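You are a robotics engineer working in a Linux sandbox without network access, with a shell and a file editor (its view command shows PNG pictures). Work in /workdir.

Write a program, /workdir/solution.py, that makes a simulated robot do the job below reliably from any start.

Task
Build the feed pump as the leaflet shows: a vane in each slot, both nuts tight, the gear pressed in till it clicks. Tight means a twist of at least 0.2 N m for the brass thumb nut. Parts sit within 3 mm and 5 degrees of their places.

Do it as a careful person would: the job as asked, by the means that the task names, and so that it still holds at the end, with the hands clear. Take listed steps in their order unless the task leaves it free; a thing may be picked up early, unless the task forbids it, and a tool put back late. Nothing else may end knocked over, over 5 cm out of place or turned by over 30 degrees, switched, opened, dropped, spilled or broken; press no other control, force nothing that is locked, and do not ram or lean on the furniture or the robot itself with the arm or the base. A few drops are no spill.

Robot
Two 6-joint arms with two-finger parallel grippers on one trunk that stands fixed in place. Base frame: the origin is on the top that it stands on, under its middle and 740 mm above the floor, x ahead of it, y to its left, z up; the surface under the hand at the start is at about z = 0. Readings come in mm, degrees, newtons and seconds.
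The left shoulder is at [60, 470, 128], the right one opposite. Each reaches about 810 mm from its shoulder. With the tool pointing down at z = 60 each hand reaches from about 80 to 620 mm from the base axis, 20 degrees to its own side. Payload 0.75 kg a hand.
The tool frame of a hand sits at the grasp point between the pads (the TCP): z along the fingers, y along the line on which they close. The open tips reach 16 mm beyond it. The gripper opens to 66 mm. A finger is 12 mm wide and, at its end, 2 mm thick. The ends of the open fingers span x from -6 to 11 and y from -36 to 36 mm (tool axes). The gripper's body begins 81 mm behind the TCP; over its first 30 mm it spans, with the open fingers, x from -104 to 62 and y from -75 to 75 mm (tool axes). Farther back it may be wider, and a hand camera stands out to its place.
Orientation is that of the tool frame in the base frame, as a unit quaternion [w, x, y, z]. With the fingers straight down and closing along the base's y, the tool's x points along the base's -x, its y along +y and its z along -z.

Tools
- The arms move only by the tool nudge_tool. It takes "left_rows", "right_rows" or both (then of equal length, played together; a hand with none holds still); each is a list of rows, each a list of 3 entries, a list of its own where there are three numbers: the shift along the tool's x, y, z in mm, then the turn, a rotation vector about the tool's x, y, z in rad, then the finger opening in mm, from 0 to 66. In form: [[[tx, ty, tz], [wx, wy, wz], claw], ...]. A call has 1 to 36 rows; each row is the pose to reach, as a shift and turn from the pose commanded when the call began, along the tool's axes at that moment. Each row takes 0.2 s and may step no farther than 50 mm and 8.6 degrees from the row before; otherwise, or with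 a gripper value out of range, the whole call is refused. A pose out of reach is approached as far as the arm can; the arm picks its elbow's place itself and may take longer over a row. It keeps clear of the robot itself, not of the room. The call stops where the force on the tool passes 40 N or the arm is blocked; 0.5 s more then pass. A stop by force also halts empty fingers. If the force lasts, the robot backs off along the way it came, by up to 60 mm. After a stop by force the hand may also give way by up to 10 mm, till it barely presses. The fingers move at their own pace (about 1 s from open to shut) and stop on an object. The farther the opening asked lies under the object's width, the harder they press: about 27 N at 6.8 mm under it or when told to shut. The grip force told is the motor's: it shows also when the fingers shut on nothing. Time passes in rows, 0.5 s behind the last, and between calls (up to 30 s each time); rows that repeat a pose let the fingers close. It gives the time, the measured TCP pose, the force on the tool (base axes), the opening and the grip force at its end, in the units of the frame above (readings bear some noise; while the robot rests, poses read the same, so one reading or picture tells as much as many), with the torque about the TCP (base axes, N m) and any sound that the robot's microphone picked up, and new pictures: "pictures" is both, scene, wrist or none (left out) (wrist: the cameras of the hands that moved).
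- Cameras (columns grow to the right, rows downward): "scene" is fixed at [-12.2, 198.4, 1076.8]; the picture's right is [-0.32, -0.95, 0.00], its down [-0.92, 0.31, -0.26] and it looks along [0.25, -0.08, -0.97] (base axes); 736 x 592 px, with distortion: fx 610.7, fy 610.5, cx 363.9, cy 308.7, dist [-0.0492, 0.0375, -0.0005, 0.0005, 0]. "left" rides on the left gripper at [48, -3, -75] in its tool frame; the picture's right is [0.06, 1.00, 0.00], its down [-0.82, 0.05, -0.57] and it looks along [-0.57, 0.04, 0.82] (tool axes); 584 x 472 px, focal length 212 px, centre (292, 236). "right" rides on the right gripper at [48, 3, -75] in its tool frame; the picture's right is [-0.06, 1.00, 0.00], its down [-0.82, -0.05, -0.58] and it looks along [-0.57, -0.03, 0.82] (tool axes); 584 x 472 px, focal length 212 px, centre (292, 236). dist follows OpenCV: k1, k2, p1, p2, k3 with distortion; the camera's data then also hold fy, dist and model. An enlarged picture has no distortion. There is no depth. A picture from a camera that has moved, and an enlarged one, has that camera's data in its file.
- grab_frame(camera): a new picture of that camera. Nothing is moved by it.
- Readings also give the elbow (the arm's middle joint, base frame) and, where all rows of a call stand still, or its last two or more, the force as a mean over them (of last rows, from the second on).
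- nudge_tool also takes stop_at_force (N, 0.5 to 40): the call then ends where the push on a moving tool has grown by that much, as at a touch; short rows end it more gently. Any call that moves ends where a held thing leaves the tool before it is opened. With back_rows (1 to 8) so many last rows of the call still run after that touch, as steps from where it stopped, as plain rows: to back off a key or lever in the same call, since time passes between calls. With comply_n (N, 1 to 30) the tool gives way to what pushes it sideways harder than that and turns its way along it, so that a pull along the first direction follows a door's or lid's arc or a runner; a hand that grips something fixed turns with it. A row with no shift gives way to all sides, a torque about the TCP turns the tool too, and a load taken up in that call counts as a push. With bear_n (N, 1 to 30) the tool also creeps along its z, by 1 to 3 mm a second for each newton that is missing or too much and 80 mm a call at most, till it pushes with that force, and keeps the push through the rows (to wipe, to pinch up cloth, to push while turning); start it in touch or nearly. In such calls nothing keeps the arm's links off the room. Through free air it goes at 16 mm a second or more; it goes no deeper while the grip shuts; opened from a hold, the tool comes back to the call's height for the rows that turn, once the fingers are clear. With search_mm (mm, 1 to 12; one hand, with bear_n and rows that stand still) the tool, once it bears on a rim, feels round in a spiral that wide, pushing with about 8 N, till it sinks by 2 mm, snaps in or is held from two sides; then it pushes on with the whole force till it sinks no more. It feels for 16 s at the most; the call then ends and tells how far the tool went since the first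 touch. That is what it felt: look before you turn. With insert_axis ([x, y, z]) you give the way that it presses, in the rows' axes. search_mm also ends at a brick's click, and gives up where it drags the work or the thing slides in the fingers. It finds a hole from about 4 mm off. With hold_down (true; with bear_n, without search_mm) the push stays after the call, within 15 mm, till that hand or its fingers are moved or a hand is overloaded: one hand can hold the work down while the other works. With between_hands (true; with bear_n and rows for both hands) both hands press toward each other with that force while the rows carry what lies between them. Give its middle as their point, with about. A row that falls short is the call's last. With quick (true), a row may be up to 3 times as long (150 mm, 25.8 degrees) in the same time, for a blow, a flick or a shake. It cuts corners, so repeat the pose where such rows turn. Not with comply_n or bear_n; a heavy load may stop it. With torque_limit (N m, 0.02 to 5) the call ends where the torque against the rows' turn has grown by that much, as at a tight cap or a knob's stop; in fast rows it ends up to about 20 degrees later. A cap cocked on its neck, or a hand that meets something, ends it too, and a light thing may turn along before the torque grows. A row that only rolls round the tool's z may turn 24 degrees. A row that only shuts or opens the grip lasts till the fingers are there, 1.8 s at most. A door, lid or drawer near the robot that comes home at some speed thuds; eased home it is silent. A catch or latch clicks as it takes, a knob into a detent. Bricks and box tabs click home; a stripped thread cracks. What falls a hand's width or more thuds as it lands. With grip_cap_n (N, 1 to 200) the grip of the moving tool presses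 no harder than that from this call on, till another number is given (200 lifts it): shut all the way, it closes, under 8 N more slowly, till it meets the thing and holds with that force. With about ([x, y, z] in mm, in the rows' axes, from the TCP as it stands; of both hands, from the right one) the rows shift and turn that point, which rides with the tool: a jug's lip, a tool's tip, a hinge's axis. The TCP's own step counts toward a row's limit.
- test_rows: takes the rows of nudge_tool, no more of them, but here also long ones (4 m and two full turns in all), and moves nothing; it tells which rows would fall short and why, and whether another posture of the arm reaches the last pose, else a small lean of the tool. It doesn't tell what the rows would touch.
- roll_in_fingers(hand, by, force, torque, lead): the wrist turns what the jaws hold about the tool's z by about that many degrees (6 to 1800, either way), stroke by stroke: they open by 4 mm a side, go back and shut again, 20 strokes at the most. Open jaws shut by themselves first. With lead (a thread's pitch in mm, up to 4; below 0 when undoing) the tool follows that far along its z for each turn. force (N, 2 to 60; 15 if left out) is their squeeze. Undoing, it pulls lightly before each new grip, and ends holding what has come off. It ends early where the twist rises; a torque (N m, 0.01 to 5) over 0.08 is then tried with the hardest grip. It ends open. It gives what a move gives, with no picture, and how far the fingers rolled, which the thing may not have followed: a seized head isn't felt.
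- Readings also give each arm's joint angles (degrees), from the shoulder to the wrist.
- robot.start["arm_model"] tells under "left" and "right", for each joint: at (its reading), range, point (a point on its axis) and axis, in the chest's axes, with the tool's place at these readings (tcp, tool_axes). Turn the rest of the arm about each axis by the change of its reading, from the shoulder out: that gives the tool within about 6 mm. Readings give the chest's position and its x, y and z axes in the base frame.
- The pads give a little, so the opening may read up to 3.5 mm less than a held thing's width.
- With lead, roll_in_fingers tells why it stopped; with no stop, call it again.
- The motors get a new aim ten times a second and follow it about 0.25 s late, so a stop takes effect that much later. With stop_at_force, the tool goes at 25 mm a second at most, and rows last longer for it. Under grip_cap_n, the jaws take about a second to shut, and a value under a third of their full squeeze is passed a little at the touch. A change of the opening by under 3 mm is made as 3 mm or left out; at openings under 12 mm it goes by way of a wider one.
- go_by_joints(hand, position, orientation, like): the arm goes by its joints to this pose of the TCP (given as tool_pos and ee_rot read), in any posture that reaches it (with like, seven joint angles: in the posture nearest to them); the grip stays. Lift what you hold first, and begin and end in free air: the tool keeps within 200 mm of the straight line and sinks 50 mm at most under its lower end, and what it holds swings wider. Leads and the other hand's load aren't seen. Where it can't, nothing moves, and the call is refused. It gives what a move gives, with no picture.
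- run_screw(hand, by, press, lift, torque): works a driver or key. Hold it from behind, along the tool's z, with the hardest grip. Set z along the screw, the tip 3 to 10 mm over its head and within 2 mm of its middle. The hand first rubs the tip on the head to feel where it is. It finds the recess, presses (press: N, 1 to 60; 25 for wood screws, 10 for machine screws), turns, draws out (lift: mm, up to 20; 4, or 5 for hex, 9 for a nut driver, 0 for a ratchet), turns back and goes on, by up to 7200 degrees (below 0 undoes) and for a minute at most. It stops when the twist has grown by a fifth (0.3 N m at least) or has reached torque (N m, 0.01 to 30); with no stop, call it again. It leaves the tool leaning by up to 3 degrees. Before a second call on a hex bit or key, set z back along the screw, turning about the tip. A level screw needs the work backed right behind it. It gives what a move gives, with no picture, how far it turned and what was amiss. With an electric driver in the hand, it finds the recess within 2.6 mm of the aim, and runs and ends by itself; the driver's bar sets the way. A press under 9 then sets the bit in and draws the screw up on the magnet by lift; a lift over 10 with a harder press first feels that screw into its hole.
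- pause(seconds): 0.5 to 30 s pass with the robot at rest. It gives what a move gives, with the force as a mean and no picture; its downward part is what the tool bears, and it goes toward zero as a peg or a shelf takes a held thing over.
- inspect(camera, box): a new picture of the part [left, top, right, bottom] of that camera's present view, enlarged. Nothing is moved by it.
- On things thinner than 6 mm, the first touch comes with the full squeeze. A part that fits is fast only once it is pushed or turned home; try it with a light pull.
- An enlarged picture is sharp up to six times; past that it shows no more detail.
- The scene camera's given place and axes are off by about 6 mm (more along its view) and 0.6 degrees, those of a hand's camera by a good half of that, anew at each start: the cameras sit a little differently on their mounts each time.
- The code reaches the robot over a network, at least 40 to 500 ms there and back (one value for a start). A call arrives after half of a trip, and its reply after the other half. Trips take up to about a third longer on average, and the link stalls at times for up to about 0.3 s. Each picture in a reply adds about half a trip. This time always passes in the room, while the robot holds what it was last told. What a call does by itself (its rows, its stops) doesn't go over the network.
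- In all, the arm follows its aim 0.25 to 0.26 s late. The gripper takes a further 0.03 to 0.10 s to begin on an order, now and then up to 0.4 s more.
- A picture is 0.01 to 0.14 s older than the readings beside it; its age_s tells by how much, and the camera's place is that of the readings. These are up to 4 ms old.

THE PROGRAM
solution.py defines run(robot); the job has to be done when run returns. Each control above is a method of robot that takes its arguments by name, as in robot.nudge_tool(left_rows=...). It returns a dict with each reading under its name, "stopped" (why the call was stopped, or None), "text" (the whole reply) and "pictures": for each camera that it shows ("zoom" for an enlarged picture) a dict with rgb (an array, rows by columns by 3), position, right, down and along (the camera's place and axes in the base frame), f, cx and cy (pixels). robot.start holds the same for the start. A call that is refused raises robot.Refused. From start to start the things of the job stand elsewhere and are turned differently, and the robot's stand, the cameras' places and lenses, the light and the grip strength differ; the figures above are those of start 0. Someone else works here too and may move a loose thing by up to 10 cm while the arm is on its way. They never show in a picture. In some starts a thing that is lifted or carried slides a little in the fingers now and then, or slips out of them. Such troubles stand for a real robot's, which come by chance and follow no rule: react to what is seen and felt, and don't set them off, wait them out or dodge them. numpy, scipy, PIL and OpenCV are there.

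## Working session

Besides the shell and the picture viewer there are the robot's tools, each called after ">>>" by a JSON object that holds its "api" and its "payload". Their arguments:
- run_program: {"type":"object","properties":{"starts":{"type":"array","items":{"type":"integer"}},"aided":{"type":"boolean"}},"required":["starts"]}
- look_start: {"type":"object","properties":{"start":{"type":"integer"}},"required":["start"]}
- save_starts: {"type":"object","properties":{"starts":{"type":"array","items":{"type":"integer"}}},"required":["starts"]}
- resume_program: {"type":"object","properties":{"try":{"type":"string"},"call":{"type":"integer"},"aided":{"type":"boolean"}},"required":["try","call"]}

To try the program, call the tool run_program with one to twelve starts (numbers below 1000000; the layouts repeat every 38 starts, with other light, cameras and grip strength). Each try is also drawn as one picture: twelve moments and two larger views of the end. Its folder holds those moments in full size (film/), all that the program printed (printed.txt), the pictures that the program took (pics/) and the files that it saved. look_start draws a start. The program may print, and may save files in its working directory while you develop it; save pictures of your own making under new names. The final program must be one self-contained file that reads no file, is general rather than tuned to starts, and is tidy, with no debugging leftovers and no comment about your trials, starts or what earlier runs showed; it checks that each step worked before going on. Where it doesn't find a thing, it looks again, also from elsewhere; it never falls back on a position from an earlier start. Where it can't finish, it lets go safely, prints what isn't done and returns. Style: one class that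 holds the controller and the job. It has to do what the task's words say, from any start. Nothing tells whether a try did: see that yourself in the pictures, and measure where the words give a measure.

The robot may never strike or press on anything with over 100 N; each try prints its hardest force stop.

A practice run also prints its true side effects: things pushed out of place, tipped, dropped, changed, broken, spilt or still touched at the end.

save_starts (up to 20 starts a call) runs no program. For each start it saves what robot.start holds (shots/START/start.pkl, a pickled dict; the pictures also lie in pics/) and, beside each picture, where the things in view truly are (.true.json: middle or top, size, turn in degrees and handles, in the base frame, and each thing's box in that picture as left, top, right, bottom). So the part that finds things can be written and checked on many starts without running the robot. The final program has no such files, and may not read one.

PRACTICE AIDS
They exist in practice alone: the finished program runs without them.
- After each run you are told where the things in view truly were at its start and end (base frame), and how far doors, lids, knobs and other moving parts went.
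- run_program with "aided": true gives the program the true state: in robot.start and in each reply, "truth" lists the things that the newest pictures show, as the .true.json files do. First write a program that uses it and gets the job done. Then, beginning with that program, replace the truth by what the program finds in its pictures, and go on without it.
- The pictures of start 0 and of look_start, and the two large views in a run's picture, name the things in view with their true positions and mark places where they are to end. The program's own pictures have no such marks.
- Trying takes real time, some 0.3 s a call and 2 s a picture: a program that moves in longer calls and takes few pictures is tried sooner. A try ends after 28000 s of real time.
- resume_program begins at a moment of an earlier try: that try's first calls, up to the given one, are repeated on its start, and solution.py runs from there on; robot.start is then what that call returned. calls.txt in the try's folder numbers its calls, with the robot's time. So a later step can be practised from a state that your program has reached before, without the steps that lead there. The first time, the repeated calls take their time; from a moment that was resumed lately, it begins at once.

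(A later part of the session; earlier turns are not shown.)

```bash
cd /workdir && cat src/c_arm.py
```

```text
# ---------------------------------------------------------------- the controller

ARM_ERRORS = np.r_[np.array([1.5, 1.5, 1.5, 3, 3, 3]) * DEG, .005, .015, .015, .03, .03, .003, 10, 10, 10]
EASY_POSTURE = np.array([50, 25, 85, 0, 70, 0]) * DEG
LOCAL_ERRORS = np.r_[.7, .7, .8, np.full(3, .25 * DEG)]
FIT_ERRORS = np.r_[.12, .12, .6, .5 * DEG, .5 * DEG, .15 * DEG]
EDGE_ERROR = .1
JOINT_STIFFNESS = np.array([43, 265, 227, 10, 37, 10]) * 1000.
JOINT_SAG = np.array([(0, 0, -.25, 0, -.05, 0), (0, -1.03, -.08, 0, 0, 0), (0, -.14, -.04, 0, 0, 0)]) * DEG
JOINT_FRICTION = np.array([(.09, .35, .3, .09, .17, .11), (0, .55, 0, 0, 0, 0), (0, .08, .02, 0, 0, 0)]) * DEG
JOINT_SCATTER = np.array([.05, .12, .08, .12, .14, .1]) * DEG
CAMERA_MOUNTS = {'left': pose((47, -2.9, -74.7), rotation((-.4895, -.4613, 1.459))),
                 'right': pose((47, 2.9, -74.7), rotation((-.4684, -.4975, 1.5738)))}
PICTURE_SIZE = np.array([584, 472])
TIP = np.array([3.4, 0, 16])
TIP_CORNERS = np.array([(-1.5, 0, 16), (8.4, 0, 16)])
OPEN = 66
ATTEMPTS = 12
STROKE = 180 * DEG
GRASP_ERRORS = np.r_[.6, .4, .6, 1 * DEG, .7 * DEG, 1.5 * DEG]
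SLIDE_ERRORS = np.r_[.35, .3, .45, .7 * DEG, 1 * DEG, 1 * DEG]
SLIDES = (0, 2.5, 4, 5.5, 7, 8.5)
LIKE_POSE = np.r_[12, 12, 12, np.full(3, 7 * DEG)]
TRAVEL_LEVEL = 105
DETOURS = [(370, 150), (290, 150), (330, 300)]
MAP_CELL, CLUTTER_TOP, LEAFLET_TOP, LEAFLET_SLOPE = 3, 28, 270, .25
MAP = level_grid((330, 40), (420, 660), 0, MAP_CELL)
POSTS = [(0, 0, 48, 118), (0, 0, 20, 1000), (60, 470, 75, 200), (60, -470, 75, 200)]
Trouble = RuntimeError
PARKING = {'left': 35 * DEG, 'right': 5 * DEG}
LOOKOUTS = {'left': [(250, -6, (10, -35, -80)), (340, 1, (-78, -52, -26, 0)), (430, 8, (10, -18, -48, -78)),
                     (430, 18, (-50,))],
            'right': [(250, -6, (25, 75)), (340, 1, (78, 49, 20)), (430, 8, (22, 50, 78)), (430, 18, (40,))]}
SURVEY_BOX = [160, 0, 425, 214]


class PumpBuilder:
    """Finds the parts, keeps the arms calibrated against them and builds the pump.

    One Kalman filter holds what the arms' readings hide (joint offsets, a shift of the base and
    an error that fades with motion) together with the place and heading of each thing.
    """

    def __init__(self, robot):
        self.robot = robot
        self.reply = robot.start
        self.state, self.spread = np.zeros(0), np.zeros((0, 0))
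        self.things = [Record(kind=kind, form=SHAPES[kind], slot=self.add_unknowns(np.ones(4)), base=None,
                              found=False, fast=False, last_seen=None, moves=0, turned=0) for kind in KIT]
        self.block = self.things[0]
        self.arms = [self.make_arm(hand) for hand in HANDS]
        self.views, self.room, self.costs, self.snapped = [], None, {}, False

    # ------------------------------------------------------------ kinematics

    def make_arm(self, hand):
        model, chest = self.robot.start['arm_model'][hand], np.array(self.robot.start['chest position'])
        axes = np.array(model['axis'])[JOINTS]
        arm = Record(hand=hand, zero=np.array(model['at'])[JOINTS] * DEG,
                     limits=np.array(model['range'])[JOINTS] * DEG,
                     axes=axes / np.linalg.norm(axes, axis=1)[:, None],
                     points=np.array(model['point'])[JOINTS] + chest,
                     home=pose(chest + model['tcp'], rotation(rotation_vector(np.array(model['tool_axes']).T))),
                     slot=self.add_unknowns(np.r_[ARM_ERRORS, LOCAL_ERRORS]), mount=CAMERA_MOUNTS[hand],
                     drift=np.zeros(6), opening=OPEN, held=None, grip=None, in_step=False, bumps=0, failures=[],
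                     knows_camera=False, knows_block=False, focal=self.robot.start['pictures'][hand]['f'])
        arm.joints = arm.zero.copy()
        arm.looked_from = arm.aim = arm.zero.copy()
        return arm

    def chain(self, arm, joints):
        """The tool's pose and its Jacobian."""
        R, shift, axes, points = np.eye(3), np.zeros(3), [], []
        for axis, point, angle in zip(arm.axes, arm.points, joints - arm.zero):
            axes.append(R @ axis)
            points.append(R @ point + shift)
            R = R @ rotation(axis * angle)
            shift = points[-1] - R @ point
        T = pose(shift, R) @ arm.home
        return T, np.vstack([np.cross(axes, T[:3, 3] - np.array(points)).T, np.transpose(axes)])

    def true_chain(self, arm, joints):
        errors = self.state[arm.slot]
        T, jacobian = self.chain(arm, joints + errors[:6] + errors[6:12] * (joints - EASY_POSTURE))
        return displaced(T, errors[15:] + np.r_[errors[12:15], 0, 0, 0]), jacobian

    def tool(self, arm):
        """Where the tool truly is."""
        return self.true_chain(arm, arm.joints)[0]

    def iterate(self, arm, target, joints):
        for _ in range(25):
            T, jacobian = self.true_chain(arm, joints)
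            error = difference(T, target)
            if np.abs(error * (1, 1, 1, 200, 200, 200)).max() < .01:
                return joints
            step = np.linalg.lstsq(jacobian, error, rcond=None)[0]
            joints = joints + step / max(1, np.abs(step).max() / .4)
        return None

    def bearing(self, arm, position):
        """Direction and distance of a place from the arm's waist."""
        x, y = np.asarray(position)[:2] - arm.points[0, :2]
        return np.arctan2(y, x), np.hypot(x, y)

    def solve(self, arm, target, near=None):
        """The joint readings at which the tool truly has this pose, or None.

        Without readings to stay `near`, a margin is kept to the limits of the joints.
        """
        seed = near
        if near is None:
            swing = wrapped(self.bearing(arm, target[:3, 3])[0] - self.bearing(arm, arm.home[:3, 3])[0])
            roll = arm.zero[5] + (heading(target) - heading(arm.home) - swing) * np.sign(arm.axes[5, 2])
            seed = np.r_[arm.zero[0] + swing * arm.axes[0, 2], EASY_POSTURE[1:5], wrapped(roll)]
        joints = self.iterate(arm, target, seed)
        if joints is None:
            return None
        margin = 1 * DEG if near is not None else 7 * DEG
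        room = np.minimum(joints - arm.limits[:, 0], arm.limits[:, 1] - joints).min()
        return joints if room > margin and joints[2] > 22 * DEG + margin and abs(joints[3]) < 1.3 else None

    def leaned(self, arm, target, angle):
        """The pose with the fingers swung outward from the arm's waist, about their tips."""
        around, tip = self.bearing(arm, target[:3, 3])[0], pose(carry(target, TIP))
        return tip @ pose(R=rotation(angle * np.array([np.sin(around), -np.cos(around), 0]))) @ inverse(tip) @ target

    def solve_loosely(self, arm, target, near=None):
        """Like `solve`, but the tool may lean as far as it has to."""
        for angle in (0, 4, -6, 8, 12, -14, 17, 23, 30):
            joints = self.solve(arm, self.leaned(arm, target, angle * DEG), near)
            if joints is not None:
                return joints
        return None

    # ------------------------------------------------------------ motion

    def note(self, reply):
        self.reply = reply
        self.snapped |= 'snap' in reply['text'].partition('heard:')[2]
        for arm in self.arms:
            read = pose(reply[arm.hand + '_tool_pos'], from_quaternion(reply[arm.hand + '_ee_rot']))
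            joints = np.array(reply[arm.hand + '_joint angles'])[JOINTS] * DEG
            T, jacobian = self.chain(arm, joints)
            weights = np.r_[np.full(3, 1 / .07 ** 2), np.full(3, 1 / (.05 * DEG) ** 2)]
            normal = jacobian.T * weights @ jacobian + np.eye(6) / (.05 * DEG) ** 2
            arm.joints = joints + np.linalg.solve(normal, jacobian.T * weights @ difference(T, read))
        return reply

    def width(self, arm):
        return self.reply[arm.hand + '_gripper_width']

    def aim_for(self, arm, joints, senses=0):
        """The aim that holds these readings against gravity, and friction if the joints are to move."""
        reach = self.bearing(arm, self.chain(arm, joints)[0][:3, 3])[1] / 400
        load = np.array([1, reach, reach * HANDLING[arm.held.kind].weight if arm.held else 0])
        return joints + arm.drift + load @ JOINT_SAG + senses * (load @ JOINT_FRICTION)

    def get_in_step(self, arm):
        """Rows count from the last order, which a stop leaves unknown; this gives a known one."""
        aim, arm.in_step = self.aim_for(arm, arm.joints), True
        T = self.chain(arm, aim)[0]
        try:
            self.note(self.robot.go_by_joints(hand=arm.hand, position=T[:3, 3].tolist(), like=np.insert(
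                aim / DEG, 2, 0).tolist(), orientation=to_quaternion(T[:3, :3])))
        except self.robot.Refused:
            aim = arm.joints
        arm.aim = aim

    def play(self, arm, aims, **options):
        """Sends joint aims as rows; false if the robot stopped short."""
        aims, k = [arm.aim, *aims], 1
        while k < len(aims):
            step = difference(self.chain(arm, aims[k - 1])[0], self.chain(arm, aims[k])[0])
            if np.linalg.norm(step[:3]) > 48 or np.linalg.norm(step[3:]) > 8.2 * DEG:
                aims.insert(k, (aims[k - 1] + aims[k]) / 2)
            else:
                k += 1
        for batch in np.array_split(aims[1:], (len(aims) + 34) // 36):
            back = inverse(self.chain(arm, arm.aim)[0])
            steps = [back @ self.chain(arm, aim)[0] for aim in batch]
            rows = [[T[:3, 3].tolist(), rotation_vector(T[:3, :3]).tolist(), float(arm.opening)] for T in steps]
            self.note(self.robot.nudge_tool(**{arm.hand + '_rows': rows}, **options))
            arm.aim = batch[-1]
            stop = self.reply['stopped']
            if stop:
                arm.aim = arm.joints
            if arm.held is not None and ('held thing' in (stop or '') or self.width(arm) < arm.held_width - 2.5):
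                self.let_slip(arm)
            if stop:
                return False
        return True

    def let_slip(self, arm):
        thing, arm.held = arm.held, None
        self.forget(thing, self.tool(arm)[:3, 3])
        raise Trouble(f'the {thing.kind} slipped out')

    def eased_path(self, arm, stations, pace):
        """Readings for each row on the way through the stations, slow at the start and at the end."""
        stations, lengths = np.vstack([arm.joints, *stations]), [0]
        for start, end in zip(stations, stations[1:]):
            step = self.chain(arm, (start + end) / 2)[1] @ (end - start)
            lengths.append(lengths[-1] + max(np.linalg.norm(step[:3]), np.linalg.norm(step[3:]) * pace / (7 * DEG)))
        marks = [0]
        while len(marks) == 1 or marks[-1] < lengths[-1]:
            marks.append(marks[-1] + min(pace, 6 + marks[-1], 2 + .5 * (lengths[-1] - marks[-1])))
        return np.array([np.interp(marks, lengths, readings) for readings in stations.T]).T

    def drive(self, arm, stations, pace=35, free=True, **options):
        """Leads the joints through these readings, each with a lead that overcomes its friction."""
        if not arm.in_step:
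            self.get_in_step(arm)
        path = self.eased_path(arm, stations, pace)
        senses = np.clip(np.diff(path, axis=0) / (.002 * DEG), -1, 1)
        aims = [self.aim_for(arm, joints, sense) for joints, sense in zip(path[1:], senses)]
        done = self.play(arm, aims + [aims[-1]] * 2 + [self.aim_for(arm, path[-1])], **options)
        if free and not done:
            stop, back = self.reply['stopped'], np.abs(path - arm.joints).sum(1).argmin()
            self.drive(arm, [path[max(0, back - 2)]], 10, False)
            arm.bumps += 1
            raise Trouble(stop)
        if free:
            error = path[-1] - arm.joints
            arm.drift = .9 * arm.drift + .2 * np.clip(error, -.5 * DEG, .5 * DEG)
            arm.in_step = np.abs(error).max() < 1.2 * DEG
        return done

    def miss(self, arm, target, point):
        """How far a point of the tool is from where the target pose has it, and the Jacobian of that."""
        T, jacobian = self.true_chain(arm, arm.joints)
        return difference(T @ pose(point), target @ pose(point)), lever(T[:3, :3] @ point) @ jacobian

    def settle(self, arm, target, point=TIP, within=(.4, 1.3, .6 * DEG), tries=6, free=True, slope=(0, 0)):
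        """Trims the pose till `point` is `within` (sideways, in height, in turn) of its place.

        Sideways counts from a line through that place with this `slope`. Small steps of a joint scatter, so
        each round moves only the joints that are worth it; one that stuck gets more lead the next time.
        """
        weights, stuck = np.diag(1 / np.repeat(within, (2, 1, 3))), np.zeros(6)
        weights[:2, 2] = -np.array(slope) / within[0]
        for attempt in range(tries + 1):
            error, jacobian = (weights @ part for part in self.miss(arm, target, point))
            if max(np.hypot(*error[:2]), abs(error[2]), np.linalg.norm(error[3:])) < 1:
                return True
            if attempt == tries:
                return False
            options = []
            for chosen in (list(c) for n in range(1, 7) for c in combinations(range(6), n)):
                step = np.zeros(6)
                step[chosen] = np.linalg.lstsq(jacobian[:, chosen], error, rcond=None)[0]
                scatter = (jacobian[:, chosen] * JOINT_SCATTER[chosen]) ** 2
                options.append((((error - jacobian @ step) ** 2).sum() + .3 * scatter.sum(), step))
            start, step = arm.joints, min(options, key=lambda option: option[0])[1]
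            stuck *= stuck * step > 0
            if not self.drive(arm, [start + step + stuck], free=free):
                return False
            stuck = (stuck + np.sign(step) * JOINT_SCATTER * .6) * ((arm.joints - start) * step < .3 * step ** 2)

    def lag(self, arm, target):
        """How far the hand is above a target."""
        return -self.miss(arm, target, TIP)[0][2]

    def give(self, arm):
        """How far the joints, and with them the hand, give way to a push of 1 N from below."""
        rates = self.chain(arm, arm.joints)[1][2]
        return rates / JOINT_STIFFNESS, rates @ (rates / JOINT_STIFFNESS)

    def lower(self, arm, target, force, within, swing=None):
        """Sinks to `within` mm of a target below; false if something holds the hand up against that force.

        With `swing`, the joints' change for a rise of 1 mm, it goes by that and not in a straight line.
        """
        most, short = min(1.5 + force * self.give(arm)[1], 12), 0
        while (gap := self.lag(arm, target)) > within:
            depth = min(gap + short, most)
            if swing is None:
                done = self.glide(arm, backed_off(target, gap - depth), 5, free=False)
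            else:
                done = self.drive(arm, [arm.joints - depth * swing], 4, free=False)
            sunk = gap - self.lag(arm, target)
            short = max(depth - sunk, 0)
            if not done or short > .7 * most and sunk < .15:
                return gap - sunk < within
        return True

    def glide(self, arm, target, pace=20, **options):
        """A straight move of the tool; it leans only where it could not reach otherwise."""
        stations = self.line_of_stations(arm, arm.joints, target)
        if not stations:
            raise Trouble('a pose is out of reach')
        return self.drive(arm, stations, pace, **options)

    def line_of_stations(self, arm, joints, target):
        start, stations = self.true_chain(arm, joints)[0], []
        step = difference(start, target)
        count = int(max(np.linalg.norm(step[:3]) / 30, np.linalg.norm(step[3:]) / (15 * DEG))) + 1
        for k in range(count):
            joints = self.solve_loosely(arm, displaced(start, step * (k + 1) / count), joints)
            if joints is None:
                return []
            stations.append(joints)
        return stations

    def above(self, arm, joints):
        """Stations that take the hand up till it, and what it holds, clears all on the table."""
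        T = self.true_chain(arm, joints)[0]
        rise = TRAVEL_LEVEL - carry(T, self.outline(arm)[:, :3])[:, 2].min()
        return self.line_of_stations(arm, joints, backed_off(T, rise)) if rise > 3 else []

    def travel(self, arm, target):
        """Up, across on a way that clears the tall things, and down to the target."""
        goal = self.solve_loosely(arm, target)
        if goal is None:
            raise Trouble('a pose is out of reach')
        if np.linalg.norm(target[:3, 3] - self.parking(arm)[:3, 3]) > 1:
            self.park(self.other(arm))
        up, down = self.above(arm, arm.joints), self.above(arm, goal)[::-1] + [goal]
        ends = [(up or [arm.joints])[-1], down[0]]
        ways = [[]] + [[self.drawn_in(arm, joints, *via) for joints in ends] for via in DETOURS]
        ways.sort(key=lambda way: self.crowding_along(arm, [ends[0], *way, ends[1]]) + len(way))
        self.drive(arm, up + ways[arm.bumps % len(ways)] + down, 45)
        arm.bumps = 0

    def drawn_in(self, arm, joints, distance, height):
        """The same swing of the waist and roll of the wrist, with the hand elsewhere."""
        around = self.bearing(arm, self.true_chain(arm, joints)[0][:3, 3])[0]
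        inner = self.solve_loosely(arm, self.polar_pose(arm, around, distance, height))
        return joints if inner is None else np.r_[inner[:5], joints[5]]

    def polar_pose(self, arm, around, distance, height, lean=0):
        """A pose by direction and distance from the arm's waist, with the camera on the inner side."""
        x, y = arm.points[0, :2] + distance * np.array([np.cos(around), np.sin(around)])
        return tool_down((x, y, height), around + np.pi, lean)

    def other(self, arm):
        return self.arms[arm is self.arms[0]]

    def parking(self, arm):
        return self.polar_pose(arm, PARKING[arm.hand], 230, 290)

    def park(self, arm):
        if np.linalg.norm(difference(self.tool(arm), self.parking(arm))[:3]) > 60:
            self.travel(arm, self.parking(arm))

    def set_fingers(self, arm, opening, **options):
        arm.opening = float(np.clip(opening, 0, OPEN))
        return self.play(arm, [arm.aim], **options)

    def twist(self, arm, opening, angle):
        """Sets the fingers, then rolls the hand clockwise; gives the twist in N m that it bears at the end."""
        turns = [*np.linspace(0, angle, int(abs(angle) / (23 * DEG)) + 2), angle, angle, angle]
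        rows = [[[0, 0, 0], [0, 0, float(turn)], opening] for turn in turns]
        self.note(self.robot.nudge_tool(**{arm.hand + '_rows': rows}))
        arm.aim, arm.opening = arm.aim - np.eye(6)[5] * angle * np.sign(arm.axes[5, 2]), opening
        if self.reply['stopped']:
            arm.aim = arm.joints
            raise Trouble(self.reply['stopped'])
        return self.reply[arm.hand + '_wrist_torque'][2]

    # ------------------------------------------------------------ the filter

    def add_unknowns(self, errors):
        count = len(self.state)
        self.state = np.r_[self.state, np.zeros(len(errors))]
        self.spread = np.pad(self.spread, (0, len(errors)))
        slot = np.arange(count, len(self.state))
        self.spread[slot, slot] = np.square(errors)
        return slot

    def put(self, thing, T, error, turn_error, height_error=.2):
        """Forgets what was known of a thing's place and takes this one; a fitted part's is on the block."""
        T = T @ inverse(thing.form.rest)
        self.state[thing.slot] = *T[:3, 3], heading(T)
        self.spread[thing.slot], self.spread[:, thing.slot] = 0, 0
        self.spread[thing.slot, thing.slot] = np.square([error, error, height_error, turn_error])

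    def forget(self, thing, last_seen=None):
        thing.last_seen = self.place_of(thing)[:3, 3] if last_seen is None else last_seen
        thing.found, thing.fast, thing.base = False, False, None

    def unsettle(self, thing, error, turn_error):
        """Allows for a shift of the thing that has not been seen."""
        self.spread[thing.slot, thing.slot] += np.square([error, error, 0, turn_error])

    def place_of(self, thing):
        T = upright(*self.state[thing.slot]) @ thing.form.rest
        return T if thing.base is None else self.place_of(thing.base) @ T

    def fade_local_error(self, arm, keep=None):
        if keep is None:
            keep = np.exp(-np.sum(((arm.joints - arm.looked_from) / (.5, .5, .5, .5, .5, 1.5)) ** 2) - .002)
        local, arm.looked_from = arm.slot[15:], arm.joints
        self.state[local] *= keep
        self.spread[local] *= keep
        self.spread[:, local] *= keep
        self.spread[local, local] += (1 - keep ** 2) * LOCAL_ERRORS ** 2

    def sighting_slopes(self, arm, thing):
        """How the unknowns shift the pose at which this arm's camera sees a thing."""
        (T, jacobian), place = self.true_chain(arm, arm.joints), self.place_of(thing)[:3, 3]
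        slopes = np.zeros((6, len(self.state)))
        slopes[:, arm.slot] = -lever(place - T[:3, 3]) @ np.c_[jacobian, jacobian * (arm.joints - EASY_POSTURE),
                                                               np.eye(6)[:, :3], np.eye(6)]
        frame = np.eye(4)
        for link in filter(None, (thing.base, thing)):
            origin = carry(frame, self.state[link.slot[:3]])
            slopes[:, link.slot] = (lever(place - origin) @ np.kron(np.eye(2), frame[:3, :3]))[:, [0, 1, 2, 5]]
            frame = self.place_of(link)
        return slopes

    def absorb(self, arm, thing, fit):
        """Learns from a sighting, unless it is too far from what was expected."""
        T, slopes = self.place_of(thing), self.sighting_slopes(arm, thing)
        to_foot = lever(-T[:3, 2] * thing.form.edges[:, 2].max())
        in_depth = np.r_[T[:3, 3] - (self.tool(arm) @ arm.mount)[:3, 3], 0, 0, 0] * EDGE_ERROR / thing.form.size
        expected = (slopes @ self.spread @ slopes.T + 4 * fit.spread + to_foot * FIT_ERRORS ** 2 @ to_foot.T
                    + np.outer(in_depth, in_depth))
        surprise = difference(T, fit.pose)
        if surprise @ np.linalg.solve(expected, surprise) > 40:
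            return False
        gain = self.spread @ slopes.T @ np.linalg.inv(expected)
        self.state += gain @ surprise
        self.spread -= gain @ expected @ gain.T
        return True

    # ------------------------------------------------------------ looking

    def box_round(self, arm, points):
        """The part of the hand camera's picture that shows these points."""
        whole = Record(camera=self.tool(arm) @ arm.mount, f=arm.focal, centre=PICTURE_SIZE / 2)
        pixels = np.clip(project(whole, points)[0], 0, PICTURE_SIZE)
        size = np.clip((np.ptp(pixels, axis=0) / PICTURE_SIZE).max(), 1 / 6, 1) * PICTURE_SIZE
        corner = np.clip((pixels.min(0) + pixels.max(0) - size) / 2, 0, PICTURE_SIZE - size)
        return np.rint(np.r_[corner, corner + size]).astype(int).tolist()

    def photograph(self, arm, points=None):
        """A view from the hand's camera, enlarged to show these points or all that lies before the fingers."""
        box = SURVEY_BOX if points is None else self.box_round(arm, points)
        picture = self.robot.inspect(camera=arm.hand, box=box)['pictures']['zoom']
        view = make_view(picture, self.tool(arm) @ arm.mount)
        for side in (-1, 1):
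            corners = project(view, carry(self.tool(arm), finger_corners(self.width(arm), side)))[0]
            ends = [corners[k] + 40 * (corners[k] - corners[near]) for k, near in ((4, 3), (0, 1))]
            wedge = np.rint(np.vstack([corners, ends])).astype(np.int32)
            cv2.fillPoly(view.free, [wedge], 0)
            cv2.polylines(view.free, [wedge], True, 0, int(4 + view.f / 80))
        return view

    def standing(self):
        """The things whose place is known and that no hand holds."""
        return [thing for thing in self.things if thing.found and (thing.base or thing).found
                and all(thing is not arm.held for arm in self.arms)]

    def occluders(self, arm, but=None):
        solids = [(self.place_of(thing), thing.form) for thing in self.standing() if thing is not but]
        if arm.held is not None and arm.held is not but:
            solids.append((self.tool(arm) @ arm.grip, arm.held.form))
        return solids

    def calibrate_camera(self, arm):
        """Finds the camera's place on the hand from the open fingers' edges."""
        edges = []
        for side in (-1, 1):
            corners = finger_corners(self.width(arm), side)
            edges += [line(a, b, .7) for a, b in zip(corners, corners[1:])]
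        fingers, T = shape(0, edges, []), self.tool(arm)
        view = self.photograph(arm, carry(T, [(14, -52, 14), (14, 52, 14), (-16, -48, -24), (-16, 48, -24)]))
        view.free[:] = 1
        points = fingers.edges[::3, :3]
        outward = np.cross(fingers.edges[::3, 3:], points - arm.mount[:3, 3]) * -np.sign(points[:, 1:2])
        outward /= np.linalg.norm(outward, axis=1)[:, None]
        shifts = np.mgrid[-9:10, -9:10, -10:11].reshape(3, -1).T
        light, dark = (sample(view.tone.mean(2), project(view, carry(T, points + shifts[:, None] + gap * outward))[0])
                       for gap in (.8, -.8))
        start = T @ pose(shifts[np.clip(light - dark, -1, 2).mean(1).argmax()])
        turning = lever(-T[:3, :3] @ arm.mount[:3, 3])
        spread = turning @ np.diag(np.r_[3., 3, 3, np.full(3, .5 * DEG)] ** 2) @ turning.T
        fit = fit_shape(view, fingers, start, spread, (2, 1, .5))
        if fit.score > .7:
            arm.mount = inverse(fit.pose) @ view.camera
        return fit.score > .7

    def doubts(self, arm, thing):
        """The spread of the pose at which a thing will be seen, and how far aside it may be."""
        slopes = self.sighting_slopes(arm, thing)
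        spread = slopes @ self.spread @ slopes.T + np.diag(FIT_ERRORS ** 2)
        return spread, 3.5 * np.sqrt(max(spread[0, 0], spread[1, 1]))

    def sight(self, arm, thing, score=.45):
        """Looks at a thing where it is expected; false if it isn't there. Its top plate also tells of the block."""
        self.fade_local_error(arm)
        view = self.photograph(arm, surroundings(thing.form, self.place_of(thing), 4 + self.doubts(arm, thing)[1]))
        plates = [part for part in self.things if part.base is thing and part.fast and part.form.size > 50]
        return any([self.measure(arm, part, view, score) for part in plates[-1:] + [thing]])

    def measure(self, arm, thing, view, score=.45):
        """Fits a thing to a view from where the arm is now, and learns from that."""
        (spread, doubt), T = self.doubts(arm, thing), self.place_of(thing)
        view.camera, view.occluders = self.tool(arm) @ arm.mount, self.occluders(arm, thing)
        starts = [T]
        if doubt > 3:
            foot, step = T @ inverse(thing.form.rest), 4 * DEG
            swing = int(min(3 * np.sqrt(spread[5, 5]), thing.form.period / 2) / step)
            matches = match_shape(view, thing.form, foot[:3, 3], (doubt, doubt), heading(foot) + step * np.arange(
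                -swing, swing + 1), .2 + thing.form.size / 70, 1 + 2 * (doubt > 8))
            starts += [start for _, start in matches]
        reaches = (6, 3, 1.5, .8) if doubt > 20 else (3, 1.5, .8) if doubt > 6 else (1.5, .8)
        fit = best_fit(view, thing.form, starts, 4 * spread, reaches)
        if thing.kind == 'vane' and thing.base is None:
            fit.score *= min(1, red_overlap(view, thing.form, fit.pose) / .7)
        return fit.score > score and fit.seen > .12 and self.absorb(arm, thing, fit)

    def sight_held(self, arm, errors=SLIDE_ERRORS, slides=SLIDES):
        """Measures how the held thing sits in the fingers, where it may have slid down since it was grasped."""
        T, form, small = self.tool(arm), arm.held.form, arm.held.kind == 'vane'
        view = self.photograph(arm, surroundings(form, T @ arm.grasped, 10))
        axes, red, best = np.kron(np.eye(2), T[:3, :3]), red_parts(view), .35
        for slide in slides:
            looseness = 3 if slide and not small else 1
            start, spread = raised(T @ arm.grasped, -slide), axes * (looseness * errors) ** 2 @ axes.T
            fit = fit_shape(view, form, start, spread, (2.5, 1.2, .5) if looseness > 1 else (1.5, .8, .5))
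            step, inside = difference(start, fit.pose), silhouette(view, form, fit.pose) & (view.free > 0)
            cover = min(1, red[inside].mean() / .9) if small and inside.any() else 1
            merit = fit.score * cover - .01 * step @ np.linalg.solve(spread, step) - .04 * (slide > 0)
            if merit > best:
                best, arm.grip = merit, inverse(T) @ fit.pose
```

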